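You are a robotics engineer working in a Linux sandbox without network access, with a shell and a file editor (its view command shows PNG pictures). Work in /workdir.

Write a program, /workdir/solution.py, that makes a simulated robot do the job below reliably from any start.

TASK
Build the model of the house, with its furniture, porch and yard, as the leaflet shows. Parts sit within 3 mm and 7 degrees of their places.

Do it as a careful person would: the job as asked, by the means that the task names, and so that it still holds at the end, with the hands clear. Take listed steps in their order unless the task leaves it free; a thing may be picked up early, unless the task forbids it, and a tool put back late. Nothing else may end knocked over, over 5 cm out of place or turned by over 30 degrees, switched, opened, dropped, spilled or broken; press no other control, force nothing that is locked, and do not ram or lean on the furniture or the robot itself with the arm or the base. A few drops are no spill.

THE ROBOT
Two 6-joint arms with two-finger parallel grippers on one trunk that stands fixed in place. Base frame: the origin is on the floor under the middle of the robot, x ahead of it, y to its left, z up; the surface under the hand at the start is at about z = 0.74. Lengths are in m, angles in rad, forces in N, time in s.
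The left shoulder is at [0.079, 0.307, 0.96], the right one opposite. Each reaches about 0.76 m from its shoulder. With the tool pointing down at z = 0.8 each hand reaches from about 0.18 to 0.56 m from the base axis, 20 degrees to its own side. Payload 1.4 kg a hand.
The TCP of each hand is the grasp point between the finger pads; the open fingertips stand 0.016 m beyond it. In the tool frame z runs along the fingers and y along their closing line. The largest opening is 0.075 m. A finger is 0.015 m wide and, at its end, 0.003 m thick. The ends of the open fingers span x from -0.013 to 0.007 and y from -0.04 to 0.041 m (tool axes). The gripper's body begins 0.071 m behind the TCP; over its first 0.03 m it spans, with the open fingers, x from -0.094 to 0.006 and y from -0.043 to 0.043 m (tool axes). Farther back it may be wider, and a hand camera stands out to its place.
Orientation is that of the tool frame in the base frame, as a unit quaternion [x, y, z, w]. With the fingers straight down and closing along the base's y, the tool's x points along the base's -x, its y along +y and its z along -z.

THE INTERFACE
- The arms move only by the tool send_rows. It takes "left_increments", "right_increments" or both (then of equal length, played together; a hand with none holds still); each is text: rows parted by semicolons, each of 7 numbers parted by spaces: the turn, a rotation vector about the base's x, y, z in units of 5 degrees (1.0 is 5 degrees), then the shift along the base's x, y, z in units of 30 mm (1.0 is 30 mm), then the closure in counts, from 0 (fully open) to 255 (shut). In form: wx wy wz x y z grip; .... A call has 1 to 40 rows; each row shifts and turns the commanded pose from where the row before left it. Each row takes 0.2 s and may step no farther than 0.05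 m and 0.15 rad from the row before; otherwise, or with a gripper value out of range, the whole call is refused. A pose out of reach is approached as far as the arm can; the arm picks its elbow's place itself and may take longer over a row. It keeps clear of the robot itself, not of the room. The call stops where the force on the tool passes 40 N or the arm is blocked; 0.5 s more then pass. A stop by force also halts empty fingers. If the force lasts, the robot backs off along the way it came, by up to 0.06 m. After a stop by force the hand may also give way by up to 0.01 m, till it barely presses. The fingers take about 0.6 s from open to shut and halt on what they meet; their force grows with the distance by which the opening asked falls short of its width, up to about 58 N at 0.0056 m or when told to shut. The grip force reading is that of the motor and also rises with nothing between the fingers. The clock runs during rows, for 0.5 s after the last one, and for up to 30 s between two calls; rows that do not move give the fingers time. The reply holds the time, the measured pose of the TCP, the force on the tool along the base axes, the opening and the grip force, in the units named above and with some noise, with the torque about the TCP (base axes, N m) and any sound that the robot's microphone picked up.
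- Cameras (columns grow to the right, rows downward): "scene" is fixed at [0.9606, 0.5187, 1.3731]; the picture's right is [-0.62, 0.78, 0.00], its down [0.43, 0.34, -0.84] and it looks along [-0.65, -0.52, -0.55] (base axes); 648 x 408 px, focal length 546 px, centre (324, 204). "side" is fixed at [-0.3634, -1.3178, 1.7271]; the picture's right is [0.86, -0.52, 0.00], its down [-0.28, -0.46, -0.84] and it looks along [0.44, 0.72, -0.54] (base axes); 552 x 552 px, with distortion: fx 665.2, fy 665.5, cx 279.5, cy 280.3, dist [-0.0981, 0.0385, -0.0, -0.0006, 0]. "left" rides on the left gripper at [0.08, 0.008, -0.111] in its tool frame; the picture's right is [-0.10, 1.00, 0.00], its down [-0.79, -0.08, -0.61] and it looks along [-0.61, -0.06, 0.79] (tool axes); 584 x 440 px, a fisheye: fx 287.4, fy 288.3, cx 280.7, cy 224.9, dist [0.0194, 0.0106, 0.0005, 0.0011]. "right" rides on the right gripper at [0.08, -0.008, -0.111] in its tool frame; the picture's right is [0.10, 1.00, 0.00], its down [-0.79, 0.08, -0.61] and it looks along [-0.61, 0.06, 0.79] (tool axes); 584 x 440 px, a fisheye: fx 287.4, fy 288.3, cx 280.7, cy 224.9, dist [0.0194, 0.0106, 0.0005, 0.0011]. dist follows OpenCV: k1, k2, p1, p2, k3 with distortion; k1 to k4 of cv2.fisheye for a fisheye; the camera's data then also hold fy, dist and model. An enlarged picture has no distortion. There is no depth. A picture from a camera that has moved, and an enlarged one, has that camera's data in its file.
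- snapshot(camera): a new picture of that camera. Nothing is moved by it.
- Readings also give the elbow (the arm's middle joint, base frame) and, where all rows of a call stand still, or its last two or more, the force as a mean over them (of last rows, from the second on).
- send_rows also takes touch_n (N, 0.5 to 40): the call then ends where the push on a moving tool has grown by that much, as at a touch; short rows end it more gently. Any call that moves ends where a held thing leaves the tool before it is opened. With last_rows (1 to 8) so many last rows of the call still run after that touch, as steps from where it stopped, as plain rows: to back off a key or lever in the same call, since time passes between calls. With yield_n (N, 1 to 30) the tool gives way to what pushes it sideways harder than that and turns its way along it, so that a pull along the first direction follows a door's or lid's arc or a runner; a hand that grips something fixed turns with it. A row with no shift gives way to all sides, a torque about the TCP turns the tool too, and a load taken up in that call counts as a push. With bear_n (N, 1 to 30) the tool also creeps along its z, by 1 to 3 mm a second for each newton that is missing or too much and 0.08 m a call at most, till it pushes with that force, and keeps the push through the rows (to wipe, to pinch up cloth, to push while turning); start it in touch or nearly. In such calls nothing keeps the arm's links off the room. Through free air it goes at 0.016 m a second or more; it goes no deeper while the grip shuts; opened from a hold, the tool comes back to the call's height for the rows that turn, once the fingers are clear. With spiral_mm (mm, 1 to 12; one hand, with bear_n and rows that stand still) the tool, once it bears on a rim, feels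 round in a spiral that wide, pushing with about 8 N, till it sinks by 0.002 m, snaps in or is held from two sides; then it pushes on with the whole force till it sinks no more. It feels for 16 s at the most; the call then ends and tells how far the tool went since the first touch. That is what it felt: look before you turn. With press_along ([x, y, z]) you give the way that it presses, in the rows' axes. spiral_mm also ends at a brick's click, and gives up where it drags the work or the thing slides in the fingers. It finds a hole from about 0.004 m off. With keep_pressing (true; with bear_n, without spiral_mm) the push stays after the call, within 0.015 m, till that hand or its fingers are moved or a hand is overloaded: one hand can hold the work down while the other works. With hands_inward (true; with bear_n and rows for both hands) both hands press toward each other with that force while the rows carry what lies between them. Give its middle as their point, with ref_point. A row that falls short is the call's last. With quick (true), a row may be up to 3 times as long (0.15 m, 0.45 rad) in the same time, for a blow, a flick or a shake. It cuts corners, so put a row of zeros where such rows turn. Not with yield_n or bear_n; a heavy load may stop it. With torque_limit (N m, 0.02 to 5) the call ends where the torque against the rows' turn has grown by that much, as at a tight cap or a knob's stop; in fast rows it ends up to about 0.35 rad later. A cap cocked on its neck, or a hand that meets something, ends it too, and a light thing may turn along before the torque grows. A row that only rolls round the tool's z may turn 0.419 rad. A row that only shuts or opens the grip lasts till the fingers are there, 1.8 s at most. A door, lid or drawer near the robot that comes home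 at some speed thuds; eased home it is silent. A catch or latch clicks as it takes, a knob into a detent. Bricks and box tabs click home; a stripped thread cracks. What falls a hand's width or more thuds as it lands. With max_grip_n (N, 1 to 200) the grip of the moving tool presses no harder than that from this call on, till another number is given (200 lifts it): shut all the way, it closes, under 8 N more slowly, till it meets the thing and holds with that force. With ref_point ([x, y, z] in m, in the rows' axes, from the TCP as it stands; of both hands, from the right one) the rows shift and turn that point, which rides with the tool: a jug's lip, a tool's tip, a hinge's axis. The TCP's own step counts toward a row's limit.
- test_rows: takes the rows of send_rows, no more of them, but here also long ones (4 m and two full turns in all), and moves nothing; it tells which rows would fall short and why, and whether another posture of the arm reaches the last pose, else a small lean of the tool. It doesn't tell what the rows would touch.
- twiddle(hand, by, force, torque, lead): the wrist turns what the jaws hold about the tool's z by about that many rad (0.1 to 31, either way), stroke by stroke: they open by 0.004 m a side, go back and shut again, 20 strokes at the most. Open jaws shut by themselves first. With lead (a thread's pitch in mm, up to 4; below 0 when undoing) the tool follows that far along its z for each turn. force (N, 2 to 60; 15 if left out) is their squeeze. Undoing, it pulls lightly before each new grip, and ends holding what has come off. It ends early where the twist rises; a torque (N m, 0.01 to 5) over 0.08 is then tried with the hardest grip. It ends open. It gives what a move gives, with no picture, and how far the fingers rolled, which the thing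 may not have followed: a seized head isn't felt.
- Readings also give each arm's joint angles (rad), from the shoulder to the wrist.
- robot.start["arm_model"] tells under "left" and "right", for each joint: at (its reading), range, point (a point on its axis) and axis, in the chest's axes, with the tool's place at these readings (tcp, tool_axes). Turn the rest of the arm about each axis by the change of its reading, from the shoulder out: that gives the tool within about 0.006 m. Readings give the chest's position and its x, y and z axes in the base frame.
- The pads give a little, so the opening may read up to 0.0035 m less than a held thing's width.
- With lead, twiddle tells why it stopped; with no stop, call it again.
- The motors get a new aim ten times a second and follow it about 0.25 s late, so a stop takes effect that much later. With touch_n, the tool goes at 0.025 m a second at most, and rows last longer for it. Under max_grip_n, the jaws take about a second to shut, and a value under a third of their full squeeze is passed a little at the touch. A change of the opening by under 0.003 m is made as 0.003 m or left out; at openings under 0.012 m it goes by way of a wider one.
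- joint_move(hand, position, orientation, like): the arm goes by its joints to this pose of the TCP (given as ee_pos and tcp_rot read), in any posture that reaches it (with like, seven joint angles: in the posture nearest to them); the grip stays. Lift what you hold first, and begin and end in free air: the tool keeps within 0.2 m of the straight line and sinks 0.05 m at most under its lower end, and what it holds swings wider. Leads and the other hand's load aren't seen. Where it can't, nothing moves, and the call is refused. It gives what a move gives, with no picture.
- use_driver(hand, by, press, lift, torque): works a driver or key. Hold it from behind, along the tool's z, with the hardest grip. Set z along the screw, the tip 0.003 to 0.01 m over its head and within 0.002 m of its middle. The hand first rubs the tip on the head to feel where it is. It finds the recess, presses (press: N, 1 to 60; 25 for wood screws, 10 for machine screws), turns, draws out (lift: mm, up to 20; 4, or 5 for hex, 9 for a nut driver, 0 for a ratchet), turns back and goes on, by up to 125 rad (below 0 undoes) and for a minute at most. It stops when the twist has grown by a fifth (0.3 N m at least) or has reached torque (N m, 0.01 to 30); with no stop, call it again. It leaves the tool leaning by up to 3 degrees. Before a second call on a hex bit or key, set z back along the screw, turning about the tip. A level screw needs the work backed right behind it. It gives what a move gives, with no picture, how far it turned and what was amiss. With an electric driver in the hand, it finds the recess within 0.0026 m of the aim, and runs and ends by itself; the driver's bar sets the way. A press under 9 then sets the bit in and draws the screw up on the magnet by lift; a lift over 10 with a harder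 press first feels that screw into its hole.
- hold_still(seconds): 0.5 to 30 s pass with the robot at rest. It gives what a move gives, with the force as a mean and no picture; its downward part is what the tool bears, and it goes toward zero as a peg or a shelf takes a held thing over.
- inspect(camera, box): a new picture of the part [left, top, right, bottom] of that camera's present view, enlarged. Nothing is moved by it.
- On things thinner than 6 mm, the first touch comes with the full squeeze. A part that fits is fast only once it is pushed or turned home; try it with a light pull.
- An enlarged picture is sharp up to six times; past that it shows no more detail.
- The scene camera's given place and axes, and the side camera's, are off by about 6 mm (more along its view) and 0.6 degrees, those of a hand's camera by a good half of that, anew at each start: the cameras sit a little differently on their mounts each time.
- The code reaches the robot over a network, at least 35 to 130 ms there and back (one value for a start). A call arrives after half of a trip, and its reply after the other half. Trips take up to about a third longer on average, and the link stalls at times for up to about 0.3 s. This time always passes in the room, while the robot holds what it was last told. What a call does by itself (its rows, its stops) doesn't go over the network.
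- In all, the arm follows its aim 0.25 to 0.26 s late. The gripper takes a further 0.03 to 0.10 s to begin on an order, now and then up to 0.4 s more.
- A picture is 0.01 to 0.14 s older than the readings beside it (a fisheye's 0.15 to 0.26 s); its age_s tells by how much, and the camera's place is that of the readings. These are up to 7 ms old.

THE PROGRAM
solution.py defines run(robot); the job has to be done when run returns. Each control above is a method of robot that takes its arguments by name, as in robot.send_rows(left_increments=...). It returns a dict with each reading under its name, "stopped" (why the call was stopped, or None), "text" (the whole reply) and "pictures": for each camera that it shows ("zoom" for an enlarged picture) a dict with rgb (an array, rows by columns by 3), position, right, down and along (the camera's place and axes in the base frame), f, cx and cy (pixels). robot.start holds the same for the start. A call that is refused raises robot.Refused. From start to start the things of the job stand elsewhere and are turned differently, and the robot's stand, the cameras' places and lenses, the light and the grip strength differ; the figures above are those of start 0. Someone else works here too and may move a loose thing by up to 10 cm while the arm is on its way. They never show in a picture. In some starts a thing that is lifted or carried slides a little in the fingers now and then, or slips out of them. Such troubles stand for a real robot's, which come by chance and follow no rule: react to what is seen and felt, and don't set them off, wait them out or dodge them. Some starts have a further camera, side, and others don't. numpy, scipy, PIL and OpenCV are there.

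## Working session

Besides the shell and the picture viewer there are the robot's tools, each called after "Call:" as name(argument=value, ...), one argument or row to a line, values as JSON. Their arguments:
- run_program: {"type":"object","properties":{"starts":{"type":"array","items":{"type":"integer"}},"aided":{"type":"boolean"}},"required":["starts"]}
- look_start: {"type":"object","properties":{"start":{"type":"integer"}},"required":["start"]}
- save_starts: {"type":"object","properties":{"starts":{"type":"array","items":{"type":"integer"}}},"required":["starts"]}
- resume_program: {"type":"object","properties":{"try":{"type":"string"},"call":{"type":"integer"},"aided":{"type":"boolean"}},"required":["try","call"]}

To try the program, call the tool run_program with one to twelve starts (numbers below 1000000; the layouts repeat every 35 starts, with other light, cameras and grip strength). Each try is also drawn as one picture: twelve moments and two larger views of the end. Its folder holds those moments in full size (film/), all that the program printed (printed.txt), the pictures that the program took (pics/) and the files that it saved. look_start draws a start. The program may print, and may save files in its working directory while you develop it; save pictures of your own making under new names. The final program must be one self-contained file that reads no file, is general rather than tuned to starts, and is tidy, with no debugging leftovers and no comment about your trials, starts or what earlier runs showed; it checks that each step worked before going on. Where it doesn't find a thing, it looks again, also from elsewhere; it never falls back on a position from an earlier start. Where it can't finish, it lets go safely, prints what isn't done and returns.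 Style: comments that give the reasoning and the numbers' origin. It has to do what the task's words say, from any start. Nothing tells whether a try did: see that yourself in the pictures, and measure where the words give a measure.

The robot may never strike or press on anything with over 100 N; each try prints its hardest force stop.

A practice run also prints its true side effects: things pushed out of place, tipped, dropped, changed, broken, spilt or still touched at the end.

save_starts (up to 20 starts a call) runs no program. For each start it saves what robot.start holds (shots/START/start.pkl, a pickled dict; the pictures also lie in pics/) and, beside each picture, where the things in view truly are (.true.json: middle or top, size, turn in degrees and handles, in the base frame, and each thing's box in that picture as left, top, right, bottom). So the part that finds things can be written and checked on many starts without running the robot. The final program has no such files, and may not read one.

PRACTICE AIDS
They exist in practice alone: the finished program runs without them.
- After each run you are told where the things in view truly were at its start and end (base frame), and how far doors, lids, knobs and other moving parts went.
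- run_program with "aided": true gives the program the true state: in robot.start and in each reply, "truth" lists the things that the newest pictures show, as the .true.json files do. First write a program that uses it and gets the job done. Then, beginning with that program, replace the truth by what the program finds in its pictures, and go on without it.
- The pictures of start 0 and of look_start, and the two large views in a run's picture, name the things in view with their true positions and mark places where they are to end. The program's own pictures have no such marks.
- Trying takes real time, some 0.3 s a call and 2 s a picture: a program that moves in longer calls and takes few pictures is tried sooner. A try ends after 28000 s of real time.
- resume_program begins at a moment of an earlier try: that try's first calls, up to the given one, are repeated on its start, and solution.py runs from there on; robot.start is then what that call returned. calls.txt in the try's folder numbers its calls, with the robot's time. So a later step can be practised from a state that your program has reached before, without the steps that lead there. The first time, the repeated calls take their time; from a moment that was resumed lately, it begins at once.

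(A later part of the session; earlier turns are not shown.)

```bash
cd /workdir/dev; cat d_fit.py
```

```text
# ----------------------------------------------------------------------------------------------
# Measuring: the edges of known shapes are fitted to the pictures. Cameras and things are
# adjusted together, so what counts (a part against its hole) doesn't rest on the arm's readings.
# ----------------------------------------------------------------------------------------------

# A body's support is about 0.75 where it is and 0.3 where it isn't.
SHOWN, GONE = 0.5, 0.38


def direction(steps):
    """Which of eight directions these steps in a picture have."""
    return np.round(np.arctan2(steps[..., 1], steps[..., 0]) * 8 / np.pi).astype(int) % 8


class View:
    """A picture, the Body that stands for its camera (x right, y down, z along), and what blocks it."""

    def __init__(self, picture, camera, blockers=()):
        self.camera, self.blockers = camera, list(blockers)
        self.rgb = np.asarray(picture['rgb'])
        self.size = np.array(self.rgb.shape[1::-1])
        self.f = np.array([picture['f'], picture.get('fy', picture['f'])], float)
        self.centre = np.array([picture['cx'], picture['cy']], float) - 0.5
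        self.lens, self.dist = picture.get('model'), picture.get('dist')
        self.claim([], [])

    def image(self):
        return cv2.GaussianBlur(self.rgb.astype(np.float32), (0, 0), 0.8)

    @property
    def eye(self):
        return self.camera.T[:3, 3]

    def pixels(self, rays):
        """Directions in the camera's axes to pixels."""
        x, y, z = np.moveaxis(rays, -1, 0)
        if self.lens == 'fisheye':
            r = np.sqrt(x * x + y * y) + 1e-12
            a = np.arctan2(r, z)
            gain = a / r * np.polyval([*self.dist[::-1], 1], a * a)
            x, y = x * gain, y * gain
        else:
            x, y = x / np.maximum(z, 1e-6), y / np.maximum(z, 1e-6)
            if self.lens:
                k1, k2, p1, p2, k3 = self.dist
                r2 = np.minimum(x * x + y * y, 1.0)
                gain = 1 + r2 * (k1 + r2 * (k2 + r2 * k3))
                x, y = x * gain + 2 * p1 * x * y + p2 * (r2 + 2 * x * x), y * gain + p1 * (r2 + 2 * y * y) + 2 * p2 * x * y
        return np.stack([x * self.f[0] + self.centre[0], y * self.f[1] + self.centre[1]], -1)

    def project(self, points):
        return self.pixels(apply(inv(self.camera.T), points))

    def rays(self, pixels):
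        """Pixels to unit directions in the base frame."""
        xy = (pixels - self.centre) / self.f
        if self.lens == 'fisheye':
            a = r = length(xy)[..., None] + 1e-12
            for _ in range(5):
                a = r / np.polyval([*self.dist[::-1], 1], a * a)
            local = np.concatenate([xy / r * np.sin(a), np.cos(a)], -1)
        else:
            local = np.concatenate([xy, np.ones_like(xy[..., :1])], -1)
            for _ in range(4 if self.lens else 0):
                local[..., :2] += (pixels - self.pixels(local)) / self.f
        return unit(local) @ self.camera.T[:3, :3].T

    def inside(self, pixels, margin=2):
        u, v = np.moveaxis(pixels, -1, 0)
        ok = (u >= margin) & (v >= margin) & (u <= self.size[0] - 1 - margin) & (v <= self.size[1] - 1 - margin)
        if self.lens == 'fisheye':  # its corners are black beyond about 315 px
            ok &= (u - self.centre[0]) ** 2 + (v - self.centre[1]) ** 2 < 305 ** 2
        return ok

    def frame(self, points, border):
        """The square to enlarge so as to show these points, or None if the whole picture does as well."""
        pixels = self.project(points)
        low, high = pixels.min(0), pixels.max(0)
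        side = max((high - low).max() + 2 * border * self.f[0] / length(points - self.eye).mean(), self.size[0] / 6)
        corner = np.clip((low + high - side) / 2, 0, self.size - side)
        return [int(v) for v in (*corner, *(corner + side))] if side < 0.7 * self.size[1] else None

    def sample(self, pixels):
        flat = pixels.reshape(len(pixels), -1, 2).astype(np.float32)
        colours = cv2.remap(self.image, flat, None, cv2.INTER_LINEAR, borderMode=cv2.BORDER_REPLICATE)
        return colours.reshape(*pixels.shape[:-1], 3)

    def depth(self, rays, others):
        """How far these rays get before they meet the other bodies or the robot."""
        return cast([*others, *self.blockers], self.eye, rays)

    def shows(self, points, others):
        ok = self.inside(self.project(points))
        sight = points[ok] - self.eye
        ok[ok] = self.depth(unit(sight), others) > length(sight) - 0.3 * MM
        return ok

    def edges_of(self, body, others, spacing=6):
        """The edge points of a body that this view should show, every so many pixels, and the steps between them."""
        eye = apply(inv(body.T), self.eye)
        pixel = max(length(eye - body.shape.middle), 0.08) / self.f[0]
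        spacing = max(spacing * pixel, 0.5 * MM, body.shape.radius / 60)
        points, along = body.shape.seen_edges(eye, spacing)
        ok = self.shows(apply(body.T, points), [other for other in others if other is not body])
        return points[ok], along[ok] * spacing

    def claim(self, bodies, others, anew=True):
        """Mark the edges of these bodies with their directions: they are no sign of any other body."""
        if anew:
            self.claimers, self.claims = [], np.zeros(self.size[::-1], np.uint8)
        for body in bodies:
            self.claimers.append(body)
            points, steps = self.edges_of(body, others)
            ends = self.project(apply(body.T, np.stack([points - 0.7 * steps, points + 0.7 * steps], 1)))
            width = int(max(4, 1.1 * MM * self.f[0] / length(body.middle - self.eye)))
            directions = direction(ends[:, 1] - ends[:, 0])
            for k in np.unique(directions):
                cv2.polylines(self.claims, list(np.int32(16 * ends[directions == k])), False, int(k) + 1, width, shift=4)

    def claimed(self, pixels, directions):
        u, v = np.moveaxis((pixels + 0.5).clip(0, self.size - 1).astype(int), -1, 0)
        marks = self.claims[v, u]
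        return (marks > 0) & ((marks - directions) % 8 <= 2)


class Matches:
    """For each visible edge point of a body, the strongest steps of colour within reach across it."""

    def __init__(self, view, body, others, reach):
        self.view, self.body = view, body
        self.points, along = view.edges_of(body, others)
        self.count = len(self.points)
        if not self.count:
            return
        T = inv(view.camera.T) @ body.T
        sight = apply(T, self.points)
        ray = unit(sight)
        self.across = unit(np.cross(ray, along @ T[:3, :3].T))
        # Pixels per radian across the edge, so that all below is in pixels for any lens.
        place = view.pixels(ray)
        tangent = unit(view.pixels(ray + 1e-4 * np.cross(self.across, ray)) - place)
        normal = np.c_[-tangent[:, 1], tangent[:, 0]]
        self.scale = ((view.pixels(ray + 1e-4 * self.across) - place) * normal).sum(1) / 1e-4
        self.density = np.abs(self.scale) / length(sight)  # pixels per metre
        span = np.ceil(np.clip(reach * np.median(self.density), 3, 50))
        offsets = np.arange(-span - 2, span + 3)
        grid = (place[:, None, None] + offsets[:, None, None] * normal[:, None, None]
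                + np.array([-2, 0, 2])[:, None] * tangent[:, None, None])
        profile = view.sample(grid).mean(2)
        # Steps in dark places count for more, as they do for the eye.
        step = length(profile[:, 2:] - profile[:, :-2]) / 2 / np.sqrt((profile[:, 1:-1].mean(2) + 40) / 160)
        left, mid, right = step[:, :-2], step[:, 1:-1], step[:, 2:]
        peak = np.where((mid > left) & (mid >= right), mid, 0)
        if body not in view.claimers:
            claimed = view.claimed(grid[:, 2:-2, 1], direction(tangent)[:, None])
            peak[claimed] = 0
            self.count -= claimed[:, int(span)].sum()
        best = np.argsort(-peak, axis=1)[:, :4]
        left, mid, right, peak = (np.take_along_axis(v, best, 1) for v in (left, mid, right, peak))
        self.offsets = offsets[2:-2][best] + 0.5 * (left - right) / np.minimum(left - 2 * mid + right, -1e-6)
        self.strength = peak ** 2 / (peak ** 2 + 8.0 ** 2) * (peak / (peak.max(1, keepdims=True) + 1e-6)) ** 0.5

    def terms(self, blur):
        """Each point's distance from its likely step, in blurs; its weight; its place; the distance's gradient."""
        camera = self.view.camera.T
        world = apply(self.body.T, self.points)
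        sight = world - camera[:3, 3]
        blur = np.maximum(blur * self.density, 1.0)
        normal = self.across @ camera[:3, :3].T * (self.scale / length(sight) / blur)[:, None]
        gap = (sight * normal).sum(1)[:, None] - self.offsets / blur[:, None]
        share = self.strength * np.exp(-0.5 * gap ** 2)
        total = share.sum(1)
        return (share * gap).sum(1) / (total + 1e-9), total / (total + 0.15), world, normal

    def support(self):
        """How many of the edge points have a clear step right on them."""
        return min(self.terms(0.4 * MM)[1].sum(), self.count) if self.count else 0.0


def adjust(matches, priors, blurs):
    """Gauss-Newton over the bodies in priors, {body: (pose, covariance)} in their parents' frames.

    Returns their new covariances.
    """
    slot = {body: slice(6 * i, 6 * i + 6) for i, body in enumerate(priors)}
    for blur in blurs:
        H, g = np.zeros((6 * len(slot),) * 2), np.zeros(6 * len(slot))
        for body, (T, covariance) in priors.items():
            H[slot[body], slot[body]] = np.linalg.inv(covariance)
            g[slot[body]] = np.linalg.solve(covariance, difference(body.local, T))
        frames = {body: (body.T[:3, 3], body.parent.T[:3, :3] if body.parent else np.eye(3)) for body in slot}
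        for m in matches:
            residual, weight, world, normal = m.terms(blur)
            # A point is good to half a blur. Neighbours share their errors, so no more than 60 count.
            w = 2 * np.sqrt(weight * min(1, 60 / m.count))
            J = np.zeros((len(world), len(g)))
            for sign, moved in ((1, m.body), (-1, m.view.camera)):
                for body in frames.keys() & moved.lineage():
                    origin, axes = frames[body]
                    J[:, slot[body]] += np.c_[np.cross(world - origin, normal) @ axes, normal @ axes] * (sign * w[:, None])
            H += J.T @ J
            g += J.T @ (residual * w)
        step = -np.linalg.solve(H, g)
        for body in slot:
            body.local = nudged(body.local, step[slot[body]])
    covariance = np.linalg.inv(H)
    return {body: covariance[slot[body], slot[body]] for body in slot}


def fit(pairs, others, priors, reach):
    """Fit each (view, body), searching ever nearer. Returns the last matches and the covariances."""
    for reach in np.geomspace(reach, 1.2 * MM, max(2, int(np.log2(reach / (0.6 * MM)) + 0.7))):
        matches = [m for m in (Matches(view, body, others, reach) for view, body in pairs) if m.count > 3]
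        pairs = [(m.view, m.body) for m in matches]
        covariances = adjust(matches, priors, np.geomspace(reach / 2, reach / 5, 4))
    return matches, covariances


def support(matches, body):
    """The share of a body's edge points that were found; a mere handful counts for little."""
    own = [m for m in matches if m.body is body]
    return sum(m.support() for m in own) / (sum(m.count for m in own) + 10)


def best_fit(pairs, others, body, starts, prior, reach):
    """Parallel edges leave false fits beside the true one: fit from several starts and keep the best. Its support."""
    results = []
    for body.local in starts:
        matches, _ = fit(pairs, others, {body: prior}, reach)
        results.append((sum(m.support() for m in matches) / (sum(m.count for m in matches) + 10), body.local))
    shown, body.local = max(results, key=lambda result: result[0])
    return shown
```

```bash
cd /workdir/dev; cat e_find.py
```

```text
# ----------------------------------------------------------------------------------------------
# Finding: many poses of a shape are scored against all pictures at once, and the best are bred on.
# ----------------------------------------------------------------------------------------------

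# The paints as the cameras show them in middling light.
COLOURS = {'beige': (206, 183, 141), 'blue': (90, 100, 104), 'brick': (106, 58, 43), 'brown': (78, 50, 31),
           'chimney': (128, 64, 49), 'green': (103, 128, 68), 'grey': (85, 81, 76), 'leaf': (59, 81, 47),
           'orange': (200, 115, 60), 'red': (172, 85, 70), 'rug': (66, 38, 28), 'slate': (95, 91, 90),
           'sofa': (105, 81, 52), 'tan': (105, 80, 55), 'trunk': (55, 43, 26), 'white': (178, 162, 138),
           'yellow': (158, 122, 42)}
# Directions all round, about 14 degrees apart.
LOOKS = (about(2, np.arange(200) * 2.39996) @ about(1, np.arccos(np.linspace(0.995, -0.995, 200))))[:, :, 2]
SAMPLES = 48
FAN = np.cos((np.arange(8)[:, None] - np.arange(0, 8, 2)) * np.pi / 8) ** 2  # how much each edge direction has of four others
# The scores from which a find is worth a closer look, is believed after one, and needs none.
FOUND, LIKELY, SURE = 0.19, 0.28, 0.36


def tone(rgb):
    """Hue and brightness, in units of how much light and shade change them."""
    r, g, b = np.moveaxis(np.log(np.asarray(rgb, np.float32) + 10), -1, 0)
    return np.stack([(r - g) / 0.15, (b - g) / 0.18, (r + g + b) / 3 / 0.55], -1)


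@functools.cache
def appearance(shape, look):
    """What shows of a shape from one direction: rows of edge point, its direction, face point, its tone."""
    eye = shape.middle + LOOKS[look] * max(0.25, 2 * shape.radius)
    points, along = shape.seen_edges(eye, shape.radius / 16)
    rays = unit(RANDOM.uniform(shape.low, shape.high, (400, 3)) - eye)
    reach = shape.cast(eye, rays)
    faces = eye + rays[np.isfinite(reach)] * reach[np.isfinite(reach), None]
    faces = [(*point, *tone(COLOURS[name])) for point, name in zip(faces, shape.colours(faces)) if name] or [(np.nan,) * 6]
    return np.c_[np.resize(RANDOM.permutation(np.c_[points, along]), (SAMPLES, 6)), np.resize(faces, (SAMPLES, 6))].astype(np.float32)


def edge_maps(view):
    """For each pixel, how far it is (in thirds of a pixel) to an edge of each of eight directions."""
    gain = 8 / np.sqrt((view.image.mean(2, keepdims=True) + 40) / 160)
    dx, dy = (cv2.Sobel(view.image, cv2.CV_32F, *order, scale=1 / 8) * gain for order in ((1, 0), (0, 1)))
    floor = max(16, 2.5 * np.median(np.hypot(dx, dy).max(2)))  # well above this camera's grain
    edges = cv2.Canny(dx.astype(np.int16), dy.astype(np.int16), floor, 1.7 * floor, L2gradient=True) > 0
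    slant = np.arctan2(2 * (dx * dy).sum(2), (dx * dx - dy * dy).sum(2)) / 2 + np.pi / 2
    maps = [cv2.distanceTransform(np.uint8(~edges | (np.abs(np.sin(slant - k * np.pi / 8)) > 0.33)), cv2.DIST_L2, 3)
            for k in range(8)]
    return np.minimum(3 * np.stack(maps, -1), 255).astype(np.uint8)


class Search:
    """Some pictures, and the bodies that are known to stand in them."""
    STEP = 4  # pixels between the rays that tell what the known bodies hide

    def __init__(self, views, known):
        self.views, self.known = views, list(known)
        self.edges, self.tones = [edge_maps(view) for view in views], [tone(view.image) for view in views]
        grids = [np.stack(np.meshgrid(*(np.arange(0, n, self.STEP) + 1.5 for n in view.size)), -1) for view in views]
        self.rays = [view.rays(grid).reshape(-1, 3) for view, grid in zip(views, grids)]
        self.depths = [view.depth(rays, known).reshape(grid.shape[:2]) for view, rays, grid in zip(views, self.rays, grids)]
        for view in views:
            view.claim(known, known)

    def add(self, body):
        self.known.append(body)
        for view, rays, depth in zip(self.views, self.rays, self.depths):
            np.minimum(depth, body.cast(view.eye, rays).reshape(depth.shape), out=depth)
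            view.claim([body], self.known, anew=False)

    def prospects(self, shape, middles):
        """By view and by place: the pixel of a shape's middle, the pixels to a metre there, and whether it shows."""
        for view, depth in zip(self.views, self.depths):
            sight = apply(inv(view.camera.T), middles)
            pixels, density = view.pixels(sight), view.f[0] / length(sight)
            u, v = (pixels + 0.5).clip(0, view.size - 1).astype(int).T
            clear = view.inside(pixels) & (depth[v // self.STEP, u // self.STEP] > length(sight))
            near = view.inside(pixels, -0.7 * shape.radius * density) & (sight[:, 2] > 0)
            yield u, v, density, clear * 0.5 + near * 0.5

    def score(self, shape, poses, blur, rough=False):
        """How well the shape shows at each pose, from 0 to 1, with edges allowed to be off by blur.

        A rough score makes do with a quarter of the samples, in each pose's three best views.
        """
        total, weight = np.zeros(len(poses)), np.zeros(len(poses))
        samples = SAMPLES // 4 if rough else SAMPLES
        _, _, densities, shown = np.stack(list(self.prospects(shape, apply(poses, shape.middle))), 1)
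        ranks = np.argsort(np.argsort(-densities * shown, 0), 0)
        used = (shown > 0) & (ranks < (3 if rough else 8))
        for view, edges, tones, depth, density, some in zip(self.views, self.edges, self.tones, self.depths, densities, used):
            for chunk in np.array_split(np.flatnonzero(some), some.sum() // 2000 + 1) if some.any() else ():
                M = (inv(view.camera.T) @ poses[chunk]).astype(np.float32)
                looks, which = np.unique((-apply(M, shape.middle)[:, None] @ M[:, :3, :3] @ LOOKS.T)[:, 0].argmax(1), return_inverse=True)
                rows = np.array([appearance(shape, look)[:samples] for look in looks])[which]

                def lookup(points):
                    pixels = np.nan_to_num(view.pixels(points), nan=-9)
                    u, v = np.moveaxis((pixels + 0.5).clip(0, view.size - 1).astype(int), -1, 0)
                    return pixels, u, v, view.inside(pixels) & (depth[v // self.STEP, u // self.STEP] > length(points) - 8 * MM)

                points = apply(M, rows[..., :3])
                pixels, u, v, seen = lookup(points)
                k = direction(view.pixels(points + 1e-3 * rows[..., 3:6] @ M[:, :3, :3].swapaxes(1, 2)) - pixels)
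                width = 3 * np.maximum(blur * density[chunk], 1.2)[:, None]
                along, across = (np.exp(-0.5 * (edges[v, u, (k + n) % 8] / width) ** 2) for n in (0, 4))
                # In clutter there are edges of every direction; those across count against.
                telling = seen * np.where(view.claimed(pixels, k), 0.2, 1)
                hits = (along - 0.4 * along * across) * telling * (telling > 0.5)
                line = hits.sum(1) / (telling.sum(1) + 1)
                # Long lines of other things fit a shape's edges of one direction only; so its worst direction counts, too.
                worst = (((hits[:, None] @ FAN[k])[:, 0] + line[:, None]) / ((telling[:, None] @ FAN[k])[:, 0] + 1)).min(1)
                line = np.sqrt(line * worst)
                _, u, v, lit = lookup(apply(M, rows[:, :samples // 2, 6:9]))
                alike = np.nan_to_num(np.exp(-0.5 * length(tones[v, u] - rows[:, :samples // 2, 9:]) ** 2))
                paint = ((alike * lit).sum(1) + 0.5) / (lit.sum(1) + 1)
                # A picture counts as far as it shows the shape whole and large.
                share = seen.mean(1) * np.minimum(shape.radius * density[chunk] / 30, 1)
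                total[chunk] += share * line * (0.25 + 0.75 * paint)
                weight[chunk] += share
        return total / (weight + 0.15)

    def likely(self, shape, places):
        """The places, raised onto what is under them; first those with the shape's colours and edges all round."""
        places = np.c_[places[:, :2], self.ground(places)]
        paints = tone([COLOURS[solid.colour] for solid in shape.solids if solid.colour])
        sums = np.zeros((3, len(places)))
        prospects = self.prospects(shape, places + Z * 0.6 * (shape.high - shape.low).min())
        for edges, tones, (u, v, density, shown) in zip(self.edges, self.tones, prospects):
            radius = shape.radius * density
            weight = (shown == 1) * np.minimum(radius / 30, 1) ** 2
            sums += (weight, weight * np.exp(-0.5 * length(tones[v, u][:, None] - paints).min(1) ** 2),
                     weight * np.exp(-0.5 * (edges[v, u] / (3 * 0.6 * radius[:, None])) ** 2).mean(1))
        return places[np.argsort(-sums[1] * sums[2] / (sums[0] + 0.15) ** 2)]

    def ground(self, points):
        """The height of the known bodies under these points."""
        sky = np.r_[points.mean(0)[:2], 100]
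        rays = unit(points - sky)
        return 100 + rays[:, 2] * cast(self.known, sky, rays)

    def seeds(self, kind, rests, places):
        """The poses of a kind resting in these ways at these places, turned all round."""
        step = min(1.3 * grid_step(kind.shape) / kind.shape.radius, 30 * DEG)
        poses = []
        for rest in rests:
            full = 2 * np.pi / (len(kind.turns) if abs(rest[2, 2]) > 0.99 else 1)
            turns = about(2, np.linspace(0, full, int(np.ceil(full / step)), endpoint=False))
            poses.append((pose(turns[:, None], places) @ rest).reshape(-1, 4, 4))
        return np.concatenate(poses)

    def breed(self, shape, seeds, scatter, blur, keep=4):
        """The best few distinct poses near the seeds. scatter is how far off a seed may be."""
        if len(seeds) > 3000:
            seeds = seeds[np.argsort(-self.score(shape, seeds, blur, rough=True))[:max(1000, len(seeds) // 40)]]
        poses = distinct(shape, seeds[np.argsort(-self.score(shape, seeds, blur))], 2 * blur, 12 * keep)
        centring = pose(p=shape.middle)
        for narrowing, count in ((0.8, 8), (0.6, 5), (0.45, 3), (0.3, 2), (0.2, 1)):
            changes = RANDOM.normal(size=(len(poses), 32, 6)) * scatter * narrowing
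            changes[:, 0] = 0
            changes[:, :12, [0, 1, 5]] = 0  # most things stand level on what is under them
            children = nudged(poses[:, None] @ centring, changes) @ inv(centring)
            scores = self.score(shape, children.reshape(-1, 4, 4), blur * narrowing).reshape(len(poses), -1)
            poses = children[np.arange(len(poses)), scores.argmax(1)][np.argsort(-scores.max(1))]
            poses = distinct(shape, poses, blur, count * keep)
        return poses

    def sound(self, shape, poses):
        """1 for a pose that rests on the known bodies; less if it hangs in the air or sticks in them."""
        inside = (gaps(apply(poses, shape.core), 0, self.known) < -0.5 * MM).mean(1)
        resting = gaps(apply(poses, shape.skin(6 * MM)), 0, self.known).min(1) < 4 * MM
        return np.clip(1.25 - 4 * inside, 0, 1) * np.where(resting, 1, 0.6)

    def polish(self, shape, poses, covariance, reach):
        """Fit each of these poses; the best score and pose."""
        results = []
        for T in poses:
            body = Body(shape, T)
            fit([(view, body) for view in self.views], self.known, {body: (T, covariance)}, reach)
            results.append(body.T)
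        scores = self.score(shape, np.array(results), 0.7 * MM) * self.sound(shape, np.array(results))
        return scores.max(), results[scores.argmax()]

    def find(self, kind, rests, places):
        """The best score and pose of a part that lies loose at one of these places."""
        step = grid_step(kind.shape)
        tilt = min(8, 0.25 / kind.shape.radius)  # what a step of the mat's height does to a part of this size
        scatter = six((tilt, tilt, min(12, 0.6 * step / kind.shape.radius / DEG)), (0.6 * step / MM, 0.6 * step / MM, 3))
        poses = self.breed(kind.shape, self.seeds(kind, rests, places), scatter, 0.6 * step)
        return self.polish(kind.shape, poses, np.diag(scatter ** 2), 0.4 * step)

    def near(self, kind, T):
        """The best score and pose of a part that stands about at T, but may lean or face the other way."""
        shape = kind.shape
        scatter = six(min(10, 0.4 / shape.radius), 4)
        ways = [T] + [T @ at(yaw=180)] * (len(kind.turns) == 1)
        poses = [self.breed(shape, scattered(way, np.diag((1.5 * scatter) ** 2), 1500), scatter, 3 * MM) for way in ways]
        return self.polish(shape, [T, *np.concatenate(poses)], np.diag(scatter ** 2), 2.5 * MM)


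def grid_step(shape):
    return max(5 * MM, shape.radius / 12)


def grid(shape, low, high):
    """Places over a rectangle of the table, as close as a search for this shape needs them."""
    x, y = np.meshgrid(*(np.arange(a, b, grid_step(shape)) for a, b in zip(low[:2], high[:2])))
    return np.c_[x.ravel(), y.ravel(), np.full(x.size, TABLE_TOP)]


def distinct(shape, poses, apart, count):
    """The first so many poses that differ from all before them by more than apart."""
    corners = apply(poses, np.array([shape.low, shape.high, (shape.low[0], shape.high[1], shape.low[2])]))
    kept, free = [], np.ones(len(poses), bool)
    while free.any() and len(kept) < count:
        kept.append(free.argmax())
        free &= length(corners - corners[kept[-1]]).max(1) > apart
    return poses[kept]
```

```bash
cd /workdir/dev; cat f_plan.py
```

```text
# ----------------------------------------------------------------------------------------------
# Planning: which hand takes a part by which grasp, and the way there. Costs are in units of
# "about as risky as a tool that leans by 45 degrees"; what can't be done costs inf.
# ----------------------------------------------------------------------------------------------

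TAKE_GAP, LEAVE_GAP = 14 * MM, 8 * MM  # how much wider than a part the fingers are before and after
STANDOFF = 40 * MM                     # a hand looks at a part from here, and leaves it to here
OVERHEAD = 16 * MM                     # a part arrives this far above where it could touch its seat
MARGIN = 18 * MM                       # what a travelling hand keeps from everything
# From its camera, a hand's fingers are seen between 30 and 55 degrees off the tool's axis.
CLEAR_VIEW, BEHIND_FINGERS = 18 * DEG, 42 * DEG
REGRASP = 5                            # the cost of changing the grasp on the way


class Part(Body):
    def __init__(self, kind, T=None, parent=None):
        super().__init__(kind.shape, T, parent)
        self.kind, self.shunned, self.alarm, self.searches = kind, [], GONE, 0

    @property
    def placed(self):
        """Whether it has ever been seen."""
        return self.local is not None

    def near(self, other, margin=0):
        return length(self.middle - other.middle) < self.shape.radius + margin


class Seat(Part):
    """A place for a part. Its gates are the heights at which the part has to be threaded on its way down."""

    def __init__(self, kind, local, parent, gates=None):
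        super().__init__(kind, local, parent)
        self.gates = gates or (kind.depth,)

    def above(self, height):
        return self.T @ pose(p=Z * height)

    def misfit(self, part):
        """How far the part's middle is from its place, and by how much it is turned."""
        T = inv(self.T) @ part.T
        turns = length(difference(T, self.kind.turns)[:, :3]).min() if len(self.kind.turns) <= 4 else angle(T[:3, 2], Z)
        return length(apply(T, self.shape.middle) - self.shape.middle), turns

    def holds(self, part):
        """The task allows 3 mm and 7 degrees; the rest is kept for the error of measuring."""
        return part.kind is self.kind and all(np.less(self.misfit(part), (2.4 * MM, 5 * DEG)))


def backed(tool, distance=STANDOFF):
    return tool @ pose(p=-Z * distance)


def rate(arm, tools, openings, obstacles, spare):
    """The cost of each row of tool poses; its first pose is the one at the work."""
    shape = tools.shape[:-3]
    tools, openings = tools.reshape(-1, *tools.shape[-3:]), np.broadcast_to(openings, shape).ravel().clip(None, WIDEST)
    cost, ease, room = np.full(len(tools), np.inf), np.ones(len(tools)), np.ones(len(tools))
    ok = np.flatnonzero((slack(joints_for(arm.side, tools[:, 0])) > -0.35) & (tools[:, 0, 2, 2] < 0.3))
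    for k in range(tools.shape[1]):
        if len(ok):
            q = arm.joints(tools[ok, k], 2)
            ease[ok] = np.minimum(ease[ok], slack(q))
            q, ok = q[ease[ok] > spare], ok[ease[ok] > spare]
        if len(ok):
            room[ok] = np.minimum(room[ok], arm.clearance(q, openings[ok], obstacles))
            ok = ok[room[ok] > (spare - 0.05) * 0.03]
    cost[ok] = ((angle(tools[ok, 0, :3, 2], -Z) / (45 * DEG)) ** 2 + 2 * (1 - np.minimum(ease[ok] / 0.3, 1)) ** 2
                + 2 * (1 - np.minimum(room[ok] / (5 * MM), 1)) ** 2)
    return cost.reshape(shape)


def take_costs(arm, kind, T, grasps, widths, obstacles, spare=0.05):
    """For a part that stands at T: by grasp and by the way round."""
    tools = T @ kind.turns @ grasps[:, None]
    ways = np.stack([tools, backed(tools), shifted(tools, Z * (kind.depth + 10 * MM))], 2)
    return rate(arm, ways, widths[:, None] + TAKE_GAP, obstacles, spare)


def put_costs(arm, seat, grasps, widths, obstacles, spare=0.05, short=0):
    """By grasp and by the way round. The part is let go short of its seat by this much."""
    held = seat.kind.turns @ grasps[:, None]
    low = seat.above(short) @ held
    ways = np.stack([low, seat.above(seat.gates[0] + OVERHEAD) @ held, backed(low, STANDOFF / 2)], 2)
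    return rate(arm, ways, widths[:, None] + LEAVE_GAP, obstacles, spare)


def route(arm, goal, obstacles, margin):
    """Joint angles to go through to goal, keeping margin from all things, except near the two ends."""
    ends = np.array([arm.q, goal])
    load = arm.cargo
    opening = arm.opening if arm.load else max(arm.opening, WIDEST * (1 - arm.grip / 255))
    room = arm.clearances(ends, opening, obstacles, load)

    def free(q, slope):
        need = (room - MM + slope * length((q[:, None] - ends) * LEVERS)[..., None]).min(1).clip(None, margin)
        return (arm.clearances(q, opening, obstacles, load) >= need).all(1)

    tools = arm.tool(ends)
    exits = [way for d in (0.03, 0.06, 0.1) for way in (shifted(tools, Z * d), backed(tools, d))]
    for slope, count in ((0.25, 0), (0.25, 150), (0.1, 400), (0, 400)):
        between = ends[0] + RANDOM.uniform(-0.2, 1.2, (count, 1)).clip(0, 1) * (ends[1] - ends[0])
        between += RANDOM.normal(size=(count, 6)) * RANDOM.uniform(0, 0.35, (count, 1))
        nodes = arm.joints(np.concatenate([*exits, shifted(arm.tool(between), RANDOM.uniform(0, 0.18, (count, 1)) * Z)]), 1)
        nodes = nodes[slack(nodes) > 0]
        nodes = np.vstack([ends, nodes[free(nodes, slope)][:70]]) if len(nodes) else ends
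        span = length((nodes[:, None] - nodes) * LEVERS)
        cost, sound = span + 0.04, set()
        # Legs are checked only as the shortest way comes to need them.
        for _ in range(150):
            distance, before = dijkstra(cost, indices=0, return_predecessors=True)
            if np.isinf(distance[1]):
                break
            path = [1]
            while path[0]:
                path.insert(0, before[path[0]])
            for a, b in itertools.pairwise(path):
                if (a, b) not in sound and not free(np.linspace(nodes[a], nodes[b], int(span[a, b] / 0.01) + 3), slope).all():
                    cost[a, b] = cost[b, a] = np.inf
                    break
                sound.add((a, b))
            else:
                return nodes[path[1:]]
    raise NoWay(f'the {arm.name} arm has no free way')


def viewpoints(arm, target, distances, obstacles, bearing=CLEAR_VIEW):
    """The joint angles from which the hand's camera has target at this angle from the tool's axis."""
    azimuth, pitch, roll, distance = (v.ravel() for v in np.meshgrid(
        np.arange(0, 360, 20) * DEG, np.arange(10, 81, 14) * DEG, np.array([0, -35, 35, -70, 70]) * DEG, distances))
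    sight = about(2, azimuth) @ about(1, -pitch) @ about(2, roll)
    R = sight @ about(1, bearing) @ DOWN
    q = arm.joints(pose(R, target + sight[:, :, 2] * distance[:, None] - R @ inv(arm.hand.local)[:3, 3]), 2)
    q = q[slack(q) > 0.1]
    return q[arm.clearance(q, WIDEST, obstacles, arm.cargo) > MARGIN] if len(q) else q


def telling(eye, body, others, blind):
    """How many of a body's edge points show from eye, and how well they tell its place along blind."""
    points, along = body.shape.seen_edges(apply(inv(body.T), eye), body.shape.radius / 16)
    sight = apply(body.T, points) - eye
    across = unit(np.cross(sight, along @ body.T[:3, :3].T))[cast(others, eye, unit(sight)) > length(sight) - 0.3 * MM]
    return (0.08 + (across @ blind) ** 2).sum()


def meetings(giver, taker, given, taken, widths, part, obstacles):
    """The giver's joint angles at which both hands can have the part by these grasps, or None."""
    places = np.array(list(itertools.product((0.27, 0.33, 0.39), (-0.12, -0.04, 0.04, 0.12), (0.88, 0.93, 0.98, 1.03))))
    poses = pose(Rotation.random(6000, RANDOM).as_matrix(), RANDOM.choice(places, 6000)) @ pose(p=-part.shape.middle)
    poses = poses[(slack(joints_for(giver.side, poses @ given)) > 0.1) & (slack(joints_for(taker.side, poses @ taken)) > 0.1)]
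    if not len(poses):
        return None
    cost = poses[:, 2, 3] * 10  # the lower, the shorter a fall
    for arm, grasp, width in zip((giver, taker), (given, taken), widths):
        cost = cost + rate(arm, np.stack([poses @ grasp, backed(poses @ grasp)], 1), width + TAKE_GAP, obstacles, 0.15)
    for k in np.argsort(cost)[:min(12, np.isfinite(cost).sum())]:
        q = giver.joints(poses[k] @ given)
        taking = taker.joints(np.array([poses[k] @ taken, backed(poses[k] @ taken)]))
        if (gaps(apply(poses[k], part.shape.skin(8 * MM)), 0, obstacles).min() > 15 * MM
                and taker.clearance(taking, widths[1] + TAKE_GAP, giver.bodies(q, widths[0] + LEAVE_GAP)).min() > 2 * MM):
            return q
    return None


def next_move(arms, part, seat, spots, obstacles, spare):
    """The first move of the cheapest way to get a part into its seat.

    ('take', arm, grasp, width), ('put', arm, seat, turn) or ('pass', giver, q, taker, grasp, width).
    If no one grasp will do, the part is set down at one of the spots, or changes hands, or both.
    """
    kind, holder = part.kind, next((arm for arm in arms if arm.load is part), None)
    grasps, widths, costs = kind.grasps
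    for grasp in part.shunned:
        costs = costs + 1.5 * np.exp(-length(difference(kind.turns @ grasps[:, None], grasp) / six(20, 6)).min(1) ** 2)
    if holder:
        own = inv(part.local)[None], np.array([holder.opening + MM])
        starts = {holder: (np.zeros(1), *own)}
    else:
        taking = {arm: take_costs(arm, kind, part.T, grasps, widths, obstacles, spare) + costs[:, None] for arm in arms}
        starts = {arm: (cost.min(1), grasps, widths) for arm, cost in taking.items()}
    allowance = (min(spare, 0), kind.drop) if holder else (0.05, 0)
    options = []

    def offer(cost, arm, i, move):
        if np.isfinite(cost):
            grasp = None if holder else kind.turns[taking[arm][i].argmin()] @ grasps[i]
            options.append((cost, move if holder else ('take', arm, grasp, widths[i])))

    def offer_puts(place, then):
        for arm, (cost, held, held_widths) in starts.items():
            some = np.flatnonzero(np.isfinite(cost))
            if len(some):
                total = put_costs(arm, place, held[some], held_widths[some], obstacles, *allowance) + cost[some, None] + then
                i, k = np.unravel_index(total.argmin(), total.shape)
                offer(total.min(), arm, some[i], ('put', arm, place, kind.turns[k]))

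    def best():
        return min(options, key=lambda option: option[0], default=(np.inf, None))

    offer_puts(seat, 0)
    if spots and best()[0] > REGRASP + 3:
        finish = {arm: put_costs(arm, seat, grasps, widths, obstacles).min(1) + costs for arm in arms}
        useful = []
        for spot in spots():
            then = min((take_costs(arm, kind, spot.T, grasps[ok], widths[ok], obstacles).min(1) + cost[ok]).min(initial=np.inf)
                       for arm, cost in finish.items() for ok in [np.isfinite(cost)])
            if np.isfinite(then) and (holder or length(spot.middle - part.middle) > 5 * MM):
                useful.append((spot, then + REGRASP))
                offer_puts(*useful[-1])
            if len(options) > 8:
                break
        if best()[0] > 2 * REGRASP + 5:
            for giver, (cost, held, held_widths) in starts.items():
                taker = next(arm for arm in arms if arm is not giver)
                onward = np.min([finish[taker]] + [put_costs(taker, spot, grasps, widths, obstacles).min(1) + then + costs
                                                   for spot, then in useful[:4]], 0)
                for total, i, grasp, width in passes(kind, cost, held, held_widths, onward)[:25]:
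                    q = meetings(giver, taker, held[i], grasp, (held_widths[i], width), part, obstacles)
                    if q is not None:
                        offer(total + REGRASP, giver, i, ('pass', giver, q, taker, grasp, width))
                        break
    if not options:
        raise NoWay(f'no grasp brings the {kind.name} to its place')
    return best()[1]


def passes(kind, cost, held, held_widths, onward):
    """Pairs of grasps that leave room for both hands, cheapest first: cost, giver's number, grasp, width."""
    grasps, widths, _ = kind.grasps
    turns = kind.turns[::max(1, len(kind.turns) // 4)]
    takers = np.flatnonzero(np.isfinite(onward))
    takers = takers[np.argsort(onward[takers] + RANDOM.random(len(takers)))[:70]]
    pairs = []
    for i in np.argsort(cost + RANDOM.random(len(cost)))[:min(20, np.isfinite(cost).sum())] if len(takers) else ():
        giver = [Body(hand_shape(round((held_widths[i] + LEAVE_GAP) / MM)), held[i])]
        tools = turns[:, None] @ grasps[takers]
        room = gaps(apply(tools, hand_points(np.minimum(widths[takers] + TAKE_GAP, WIDEST))), HAND_RADII, giver).min(2)
        pairs += [(cost[i] + onward[takers[j]] + 2 * (1 - min(room[k, j] / (10 * MM), 1)), i, tools[k, j], widths[takers[j]])
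                  for k, j in zip(*np.nonzero(room > 3 * MM))]
    return sorted(pairs, key=lambda pair: pair[0])
```

```bash
cd /workdir/dev; cat g_eyes.py
```

```text
# ----------------------------------------------------------------------------------------------
# The scene: what is known of the room, and the looking that keeps it up to date. Its frame is
# the robot's, except that it is tied to the lawn base, to which the arms are calibrated.
# ----------------------------------------------------------------------------------------------

TOP = Body(Shape([box(3000, 3000, (700, TABLE_TOP / MM))]), np.eye(4))
MAT_TOP, LAWN_TOP = TABLE_TOP + MAT * MM, TABLE_TOP + (MAT + LAWN) * MM
# Until the kit has been looked over, the hands keep above all of it and short of the leaflet.
UNSEEN_KIT = Body(Shape([box(3000, 3000, (700, 865))]), np.eye(4))
UNSEEN_LEAFLET = Body(Shape([box((530, 900), 3000, (700, 1100))]), np.eye(4))
WORKSPACE = np.array([(0.16, -0.62), (0.7, 0.56)])  # the part of the table that the hands can reach
# How far things may be off when a picture is fitted: what lies flat, what is seated, what is loose.
FLAT, SEATED, LOOSE = spread((0.02, 0.02, 0.1), (0.3, 0.3, 0.05)), spread(0.3, 0.3), spread(1.5, 1.5)


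def level(T, z):
    return at(T[0, 3] / MM, T[1, 3] / MM, z / MM, np.arctan2(T[1, 0], T[0, 0]) / DEG)


class Scene:
    def __init__(self, robot):
        self.robot, self.lenses = robot, robot.start['pictures']
        self.arms = left, right = Arm(robot, 'left'), Arm(robot, 'right')
        left.other, right.other = right, left
        self.forget()

    def forget(self):
        """All parts exist from the start; things are those whose place is known."""
        for arm in self.arms:
            arm.forget()
        self.tray, self.base = Part(TRAY), Part(BASE)
        self.parts = [self.base] + [Part(kind) for kind, _, _ in STEPS]
        self.seats = [Seat(kind, T, next(part for part in self.parts if part.kind is under), GATES.get(kind)) for kind, under, T in STEPS]
        self.things, self.doubtful = [TOP], {}
        self.leaflet, self.unseen = UNSEEN_LEAFLET, [UNSEEN_KIT]

    @property
    def missing(self):
        return sorted((part for part in self.parts if part not in self.things), key=lambda part: -part.shape.radius)

    def sitter(self, seat):
        return next((part for part in self.things if part.parent is seat.parent and seat.holds(part)), None)

    def place(self, part, T):
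        """Take note of where a part stands: in a seat, or loose."""
        if part is self.base and self.tray in self.things:
            T = self.tray.T @ level(inv(self.tray.T) @ T, LAWN * MM)
        part.attach(None, T)
        part.attach(next((seat.parent for seat in self.seats if seat.parent in self.things and seat.holds(part)), None))
        self.doubtful.pop(part, None)
        if part not in self.things:
            self.things.append(part)

    def lose(self, part):
        """A part isn't where it was thought to be; what sits on it has gone with it."""
        part.attach(None)
        self.things = [thing for thing in self.things if part not in thing.lineage()]
        self.doubtful = {thing: shown for thing, shown in self.doubtful.items() if thing in self.things}

    def obstacles(self, *but):
        return [thing for thing in self.things if thing not in but] + [self.leaflet, *self.unseen]

    def own_bodies(self):
        """The robot as it stands at this moment."""
        return TRUNK + [Body(body.shape, body.local, body.parent) for arm in self.arms for body in (*arm.links, arm.hand)]

    def travel(self, arm, goal):
        """Go to these joint angles through free air; the other arm makes way if it has to."""
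        other = arm.other
        ahead = np.linspace(arm.q, goal, 12)[1:]
        if not other.parked and not other.load and arm.clearance(ahead, WIDEST, other.bodies(), arm.cargo).min() < MARGIN:
            self.park(other)
        for q in route(arm, goal, self.obstacles(arm.load) + other.bodies(), MARGIN):
            arm.follow([q])

    def park(self, arm):
        if not arm.parked:
            for q in route(arm, PARKED, self.obstacles(arm.load) + arm.other.bodies(), MARGIN):
                arm.follow([q])

    def face(self, arms, target, eyes, subject=None, others=(), bearing=CLEAR_VIEW):
        """Turn the camera of one of these arms to target, from another side than these eyes. That arm, or None.

        subject is a body that should show well. others are in the way besides the things.
        """
        choices = []
        for arm in arms:
            obstacles = self.obstacles(arm.load) + list(others) + (arm.other.bodies() if arm.other.load else [])
            q = viewpoints(arm, target, (0.24, 0.3, 0.37), obstacles, bearing)
            if len(q):
                cameras = arm.cameras(q)
                sight = unit(target - cameras[:, :3, 3])
                novelty = np.min([np.full(len(q), 1.2)] + [angle(sight, unit(target - eye[:3, 3])) + 0.3 * angle(cameras[:, :3, 0], eye[:3, 0])
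                                                           for eye in eyes], 0)
                # From 35 degrees off the vertical, tops and sides show about equally well.
                worth = (novelty - (angle(sight, -Z) - 35 * DEG) ** 2 - 0.1 * length((q - arm.q) * LEVERS)
                         - length(target - cameras[:, :3, 3]) - 2 * bool(arm.load))
                # The robot's platform must not stand between, nor close beside the line of sight.
                lines = target - sight[:, None] * np.linspace(0.03, 0.24, 8)[:, None]
                worth -= 3 * (gaps(lines, 0, TRUNK).min(1) < 0.015)
                best = np.argsort(-worth)
                best = best[np.unique(np.round(cameras[best, :3, 3] / 0.03), axis=0, return_index=True)[1]]
                choices += [(worth[i], arm, q[i], cameras[i, :3, 3]) for i in best]
        choices = sorted(choices, key=lambda choice: -choice[0])[:60]
        if subject:
            # What the last view tells least is how far along it, across the table, a thing is.
            blind = unit((target - eyes[-1][:3, 3]) * (1, 1, 0.2)) if eyes else Z
            screens = [thing for thing in self.things if getattr(thing, 'kind', None) is not subject.kind or not subject.near(thing)]
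            screens += TRUNK + [body for body in others if not isinstance(body, Keepout)]
            choices.sort(key=lambda choice: -0.5 * choice[0] - np.log(1 + telling(choice[3], subject, screens, blind)))
        for _, arm, q, _ in choices[:3]:
            try:
                self.travel(arm, q)
                return arm
            except NoWay:
                continue
        return None

    def pictures(self, arms, points=None, border=0.03):
        """New views from these hands, enlarged to the points and a border round them if that shows more."""
        replies = []
        for arm in arms:
            arm.update()
            frame = None if points is None else View(self.lenses[arm.name], arm.camera).frame(points, border)
            replies.append(self.robot.inspect(camera=arm.name, box=frame) if frame else self.robot.snapshot(camera=arm.name))
        return [View(*reply['pictures'].values(), arm.camera, self.own_bodies()) for arm, reply in zip(arms, replies)]

    def measure(self, views, reach, subject=None, doubt=FLAT, starts=1, keep=()):
        """Fit the hands' cameras, a subject and all else that shows to new views. Says whether the subject showed.

        The arms learn from it. Bystanders may give a little, but only those in keep stay so; if they
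        don't show where they should, they are noted as doubtful.
        """
        arms = [arm for arm in self.arms if any(view.camera is arm.camera for view in views)]
        bystanders = [thing for thing in self.things[1:] if thing is not subject]
        priors = {thing: (thing.local, FLAT if thing in (self.tray, self.base) else SEATED if thing.parent else LOOSE) for thing in bystanders}
        priors |= {arm.camera: arm.calibration.predict()[:2] for arm in arms}
        pairs = list(itertools.product(views, bystanders))
        for view in views:
            view.claim([], [])
        if subject:
            # First the cameras, so that it is known which edges are the bystanders'.
            prior, own = (subject.local, doubt), [(view, subject) for view in views]
            pairs = pairs and [(m.view, m.body) for m in fit(pairs, self.things, priors, max(reach, 3 * MM))[0]]
            for view in views:
                view.claim(bystanders, self.things)
            if starts > 1:
                best_fit(own, self.things, subject, scattered(*prior, starts), prior, reach)
                reach = 1.5 * MM
            pairs, priors[subject] = pairs + own, prior
        matches, covariances = fit(pairs, self.things, priors, reach)
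        shown = not subject or support(matches, subject) > SHOWN
        for thing in bystanders:
            own = [m for m in matches if m.body is thing]
            if sum(m.count for m in own) > 60 and support(own, thing) < thing.alarm and thing is not self.tray:
                self.doubtful[thing] = support(own, thing)
        for body, (local, _) in priors.items():
            if not shown or (body in bystanders and body not in (self.tray, self.base, *keep)):
                body.local = local
        for arm in arms if shown else ():
            arm.calibration.learn(arm.camera.local, covariances[arm.camera])
        return shown

    def look_over(self, places, views, part=None):
        """Add a view of each of these places to views; enlarged, if it is for the sake of a part."""
        for place in places:
            arm = self.face(self.arms, place, [view.camera.T for view in views[-3:]], part)
            if arm:
                views += self.pictures([arm], part.corners if part else None, 0.06)
                self.measure(views[-1:], 6 * MM)
        return views

    # ---- The first look round ----

    def search_base(self, view, seeds=None):
        """The base's score and pose as one view has it, with the camera up to some degrees off."""
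        search = Search([view], [TOP])
        if seeds is None:
            seeds = search.seeds(BASE, BASE.rests[:1], grid(BASE.shape, (0.2, -0.3), (0.6, 0.2)) + Z * MAT * MM)
        scatter = six((2, 2, 3), 8)
        return search.polish(BASE.shape, search.breed(BASE.shape, seeds, scatter, 8 * MM), np.diag(scatter ** 2), 6 * MM)

    def set_base(self, rough, overview):
        """The fixed camera knows its place better than a raw hand does: if it agrees, it sets the frame."""
        score, T = self.search_base(overview)
        agrees = score > FOUND and np.all(np.abs(difference(T, rough)) < six(12, 70))
        self.place(self.base, level(T if agrees else rough, LAWN_TOP))

    def calibrate(self, arm, overview):
        """Views of the base from all round, until five have taught the arm where it truly is."""
        eyes, good = [], []
        while len(good) < 5:
            known = self.base in self.things
            if len(eyes) > 11 or not self.face([arm], self.base.middle if known else np.array([0.37, -0.06, LAWN_TOP]), eyes):
                raise Trouble(f'the {arm.name} hand cannot see the lawn base')
            view, = self.pictures([arm])
            camera, doubt, _ = arm.calibration.predict()
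            eyes.append(camera)
            score, T = self.search_base(view, camera @ inv(scattered(camera, 2 * doubt, 2500)) @ self.base.T if good else None)
            if score > FOUND:
                if not known:
                    self.set_base(T, overview)
                view.camera.local = self.base.T @ inv(T) @ camera
                if self.measure([view], 2.5 * MM, self.base, FLAT / 100):
                    good.append(view)
        return good

    def measure_fingers(self, arm):
        """The camera's mount is off by up to a centimetre; its own fingers, narrow and wide, tell how."""
        given, eyes, results = arm.hand.local, [], []
        doubt = spread(0.4, (3, 3, 6))
        # The dark fingers show best against the lawn.
        while len(eyes) < 4 and self.face([arm], self.base.middle, eyes, bearing=BEHIND_FINGERS):
            eyes.append(arm.camera.T)
            camera, hand, pairs = Body(None, np.eye(4)), Body(None, given), []
            for opening in (0.014, WIDEST):
                arm.open(opening)
                fingers = Shape(finger_solids(arm.opening / MM, 7))
                view, = self.pictures([arm], apply(arm.hand.T, fingers.corners[fingers.corners[:, 2] > -0.03]), 0.015)
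                view.camera, view.blockers = camera, [Body(RAIL, np.eye(4), hand)]
                pairs.append((view, Body(fingers, np.eye(4), hand)))
            results.append((best_fit(pairs, [], hand, scattered(given, doubt, 24), (given, doubt), 5 * MM), hand.local))
            if results[-1][0] > 1.2 * SHOWN:
                break
        arm.hand.local = max(results + [(GONE, given)], key=lambda result: result[0])[1]

    def find_tray(self, views):
        """The mat lies lengthwise before the robot, under the base."""
        search = Search(views, self.things)
        x, y, yaw = (v.ravel() for v in np.meshgrid(np.arange(-90, 91, 9), np.arange(-120, 121, 9), np.arange(-15, 16, 1.5)))
        seeds = at(x + self.base.T[0, 3] / MM, y + self.base.T[1, 3] / MM, MAT_TOP / MM, yaw)
        scatter = six((0.01, 0.01, 0.8), (5, 5, 0.1))
        _, T = search.polish(LOADED_TRAY, search.breed(LOADED_TRAY, seeds, scatter, 6 * MM), np.diag(scatter ** 2), 4 * MM)
        # Its many parallel edges leave false fits a few millimetres beside the true one.
        beside = T @ at((0, 5, -5, 0, 0), (0, 0, 0, 5, -5))
        score, T = search.polish(LOADED_TRAY, beside, np.diag(scatter ** 2), 3 * MM)
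        if score < FOUND / 2:
            raise Trouble('the mat is not to be seen')
        self.tray.local, self.tray.shape = T, LOADED_TRAY
        self.things.append(self.tray)
        self.leaflet = Body(LEAFLET, np.eye(4), self.tray)

    def tour(self, views):
        """Views of both ends of the mat and of the table beyond them."""
        for side in (-1, 1):
            places = np.array([(-60, 250, 30), (110, 250, 30), (-60, 400, 0), (90, 400, 0), (200, 400, 0)]) * (1, side, 1) * MM
            self.look_over(apply(self.tray.T, places), views)
        return views

    def check_holders(self, views):
        """Tell which of the missing parts stand in the holders."""
        missing, search = self.missing, Search(views, self.things)
        worth = np.zeros((len(SLOTS), len(missing)))
        for row, (kinds, local) in zip(worth, SLOTS):
            for kind in kinds:
                part = Part(kind, local, self.tray)
                # The score knows the colours; the support has every window's edge.
                row[[kind is other.kind for other in missing]] = (search.score(kind.shape, part.T[None], 1.2 * MM)[0] + support(
                    [Matches(view, part, self.things, 1.5 * MM) for view in views], part))
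        for i, j in zip(*linear_sum_assignment(-worth)):
            if worth[i, j] > SHOWN + FOUND / 2:
                self.place(missing[j], self.tray.T @ SLOTS[i][1])

    def survey(self):
        picture = self.robot.snapshot(camera='scene')['pictures']['scene']
        overview, views = View(picture, Body(None, camera_pose(picture)), self.own_bodies()), []
        for arm in self.arms:
            self.park(arm.other)
            views += self.calibrate(arm, overview)
            self.measure_fingers(arm)
        # Both arms have learnt from the same base only if the first still finds it in its place.
        if not (self.face(self.arms[:1], self.base.middle, []) and self.measure(self.pictures(self.arms[:1]), 5 * MM, self.base)):
            raise Trouble('the lawn base was moved')
        self.find_tray(views)
        self.tour(views)
        # The first views were taken with the arms still poorly known; fit all of them once more, together.
        priors = {view.camera: (view.camera.local, spread(0.3, 2.5)) for view in views} | {self.tray: (self.tray.local, 25 * FLAT)}
        fit(list(itertools.product(views, (self.base, self.tray))), self.things, priors, 3 * MM)
        self.check_holders(views)
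        self.tray.shape = TRAY.shape
        self.find_missing(views, self.missing, WORKSPACE, MAT_TOP + 4 * MM)
        self.unseen = []

    # ---- Finding parts ----

    def confirm(self, part):
        """Two close looks at where a part is thought to be, to measure it afresh. Says whether it is there."""
        views = self.look_over([part.middle] * 2, [], part)
        score, T = Search(views, [thing for thing in self.things if thing is not part]).near(part.kind, part.T) if views else (0, None)
        if score > LIKELY:
            if part in self.doubtful and length(apply(T, part.shape.corners) - part.corners).max() < 2 * MM:
                part.alarm = min(part.alarm, self.doubtful[part] - 0.03)  # a false alarm: this part just shows poorly
            self.place(part, T)
            part.searches = 0
        else:
            self.lose(part)
        return score > LIKELY

    def find_missing(self, views, parts, area, highest=np.inf):
        """Search these views for some missing parts, between two corners of the table and no higher than this.

        Upright comes before lying, and the likeliest places first. Each find is to get a closer look.
        """
        search = Search(views, self.things)
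        for rests, some in itertools.product((slice(1), slice(1, None)), (slice(700), slice(700, 3500))):
            guesses = {}
            for part in [part for part in parts if part not in self.things]:
                places = grid(part.shape, *area)
                places = places[(search.ground(places) < highest) & (gaps(places + Z * 0.02, 0, [self.leaflet]) > 0)]
                places = search.likely(part.shape, places)[some]
                score, T = search.find(part.kind, part.kind.rests[rests], places) if len(places) else (0, None)
                if score > SURE:
                    self.place(part, T)
                    self.doubtful[part] = 1
                    search.add(part)
                elif score > FOUND:
                    guesses[score] = part, T
            for _, (part, T) in sorted(guesses.items(), reverse=True):
                if search.sound(part.shape, T[None])[0] > 0.5:
                    part.attach(None, T)
                    if self.confirm(part):
                        search.add(part)

    def seek(self):
        """Look for the missing parts: on what they sat on, round where they were last, then all over the table."""
        for arm in self.arms:
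            self.park(arm)
        # Not knowing where they are, the hands keep above all that they could stand on or carry.
        tops = [part.corners[:, 2].max() / MM for part in self.missing if part.placed and part.parent]
        self.unseen = [Body(Shape([box(3000, 3000, (700, max(tops + [UNSEEN_KIT.shape.high[2] / MM])))]), np.eye(4))]
        try:
            for part in self.missing:
                part.searches += 1
                if part.parent in self.things:
                    self.confirm(part)
                if part.placed and not part.parent and part not in self.things:
                    middle = np.r_[part.middle[:2], MAT_TOP].clip((*WORKSPACE[0], 0), (*WORKSPACE[1], 1))
                    # Things are moved by up to 10 cm, and bounce about as far.
                    views = self.look_over(middle + np.array([(1, 1, 0), (-1, -1, 0), (1, -1, 0), (-1, 1, 0)]) * 0.04, [])
                    self.find_missing(views, [part], middle[:2] + np.array([[-0.14], [0.14]]))
            if self.missing:
                views = self.tour(self.look_over(apply(self.tray.T, np.array([(0, -100, 0), (0, 100, 0)] * 2) * MM), []))
                self.find_missing(views, self.missing, WORKSPACE)
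        finally:
            self.unseen = []

    def inspect(self):
        """Look the house over from all round. Says whether all that shows of it sits well."""
        house = [part for part in self.parts if part in self.things and self.base in part.lineage()[1:]]
        views = self.look_over([np.mean([part.middle for part in house], 0)] * 5, [])
        for part in house:
            others = [thing for thing in self.things if thing is not part]
            if sum(len(view.edges_of(part, others)[0]) for view in views) > 40:
                score, T = Search(views, others).near(part.kind, part.T)
                if score < FOUND or not any(seat.holds(Part(part.kind, T)) for seat in self.seats if seat.parent is part.parent):
                    self.doubtful[part] = 1
        return not self.doubtful
```

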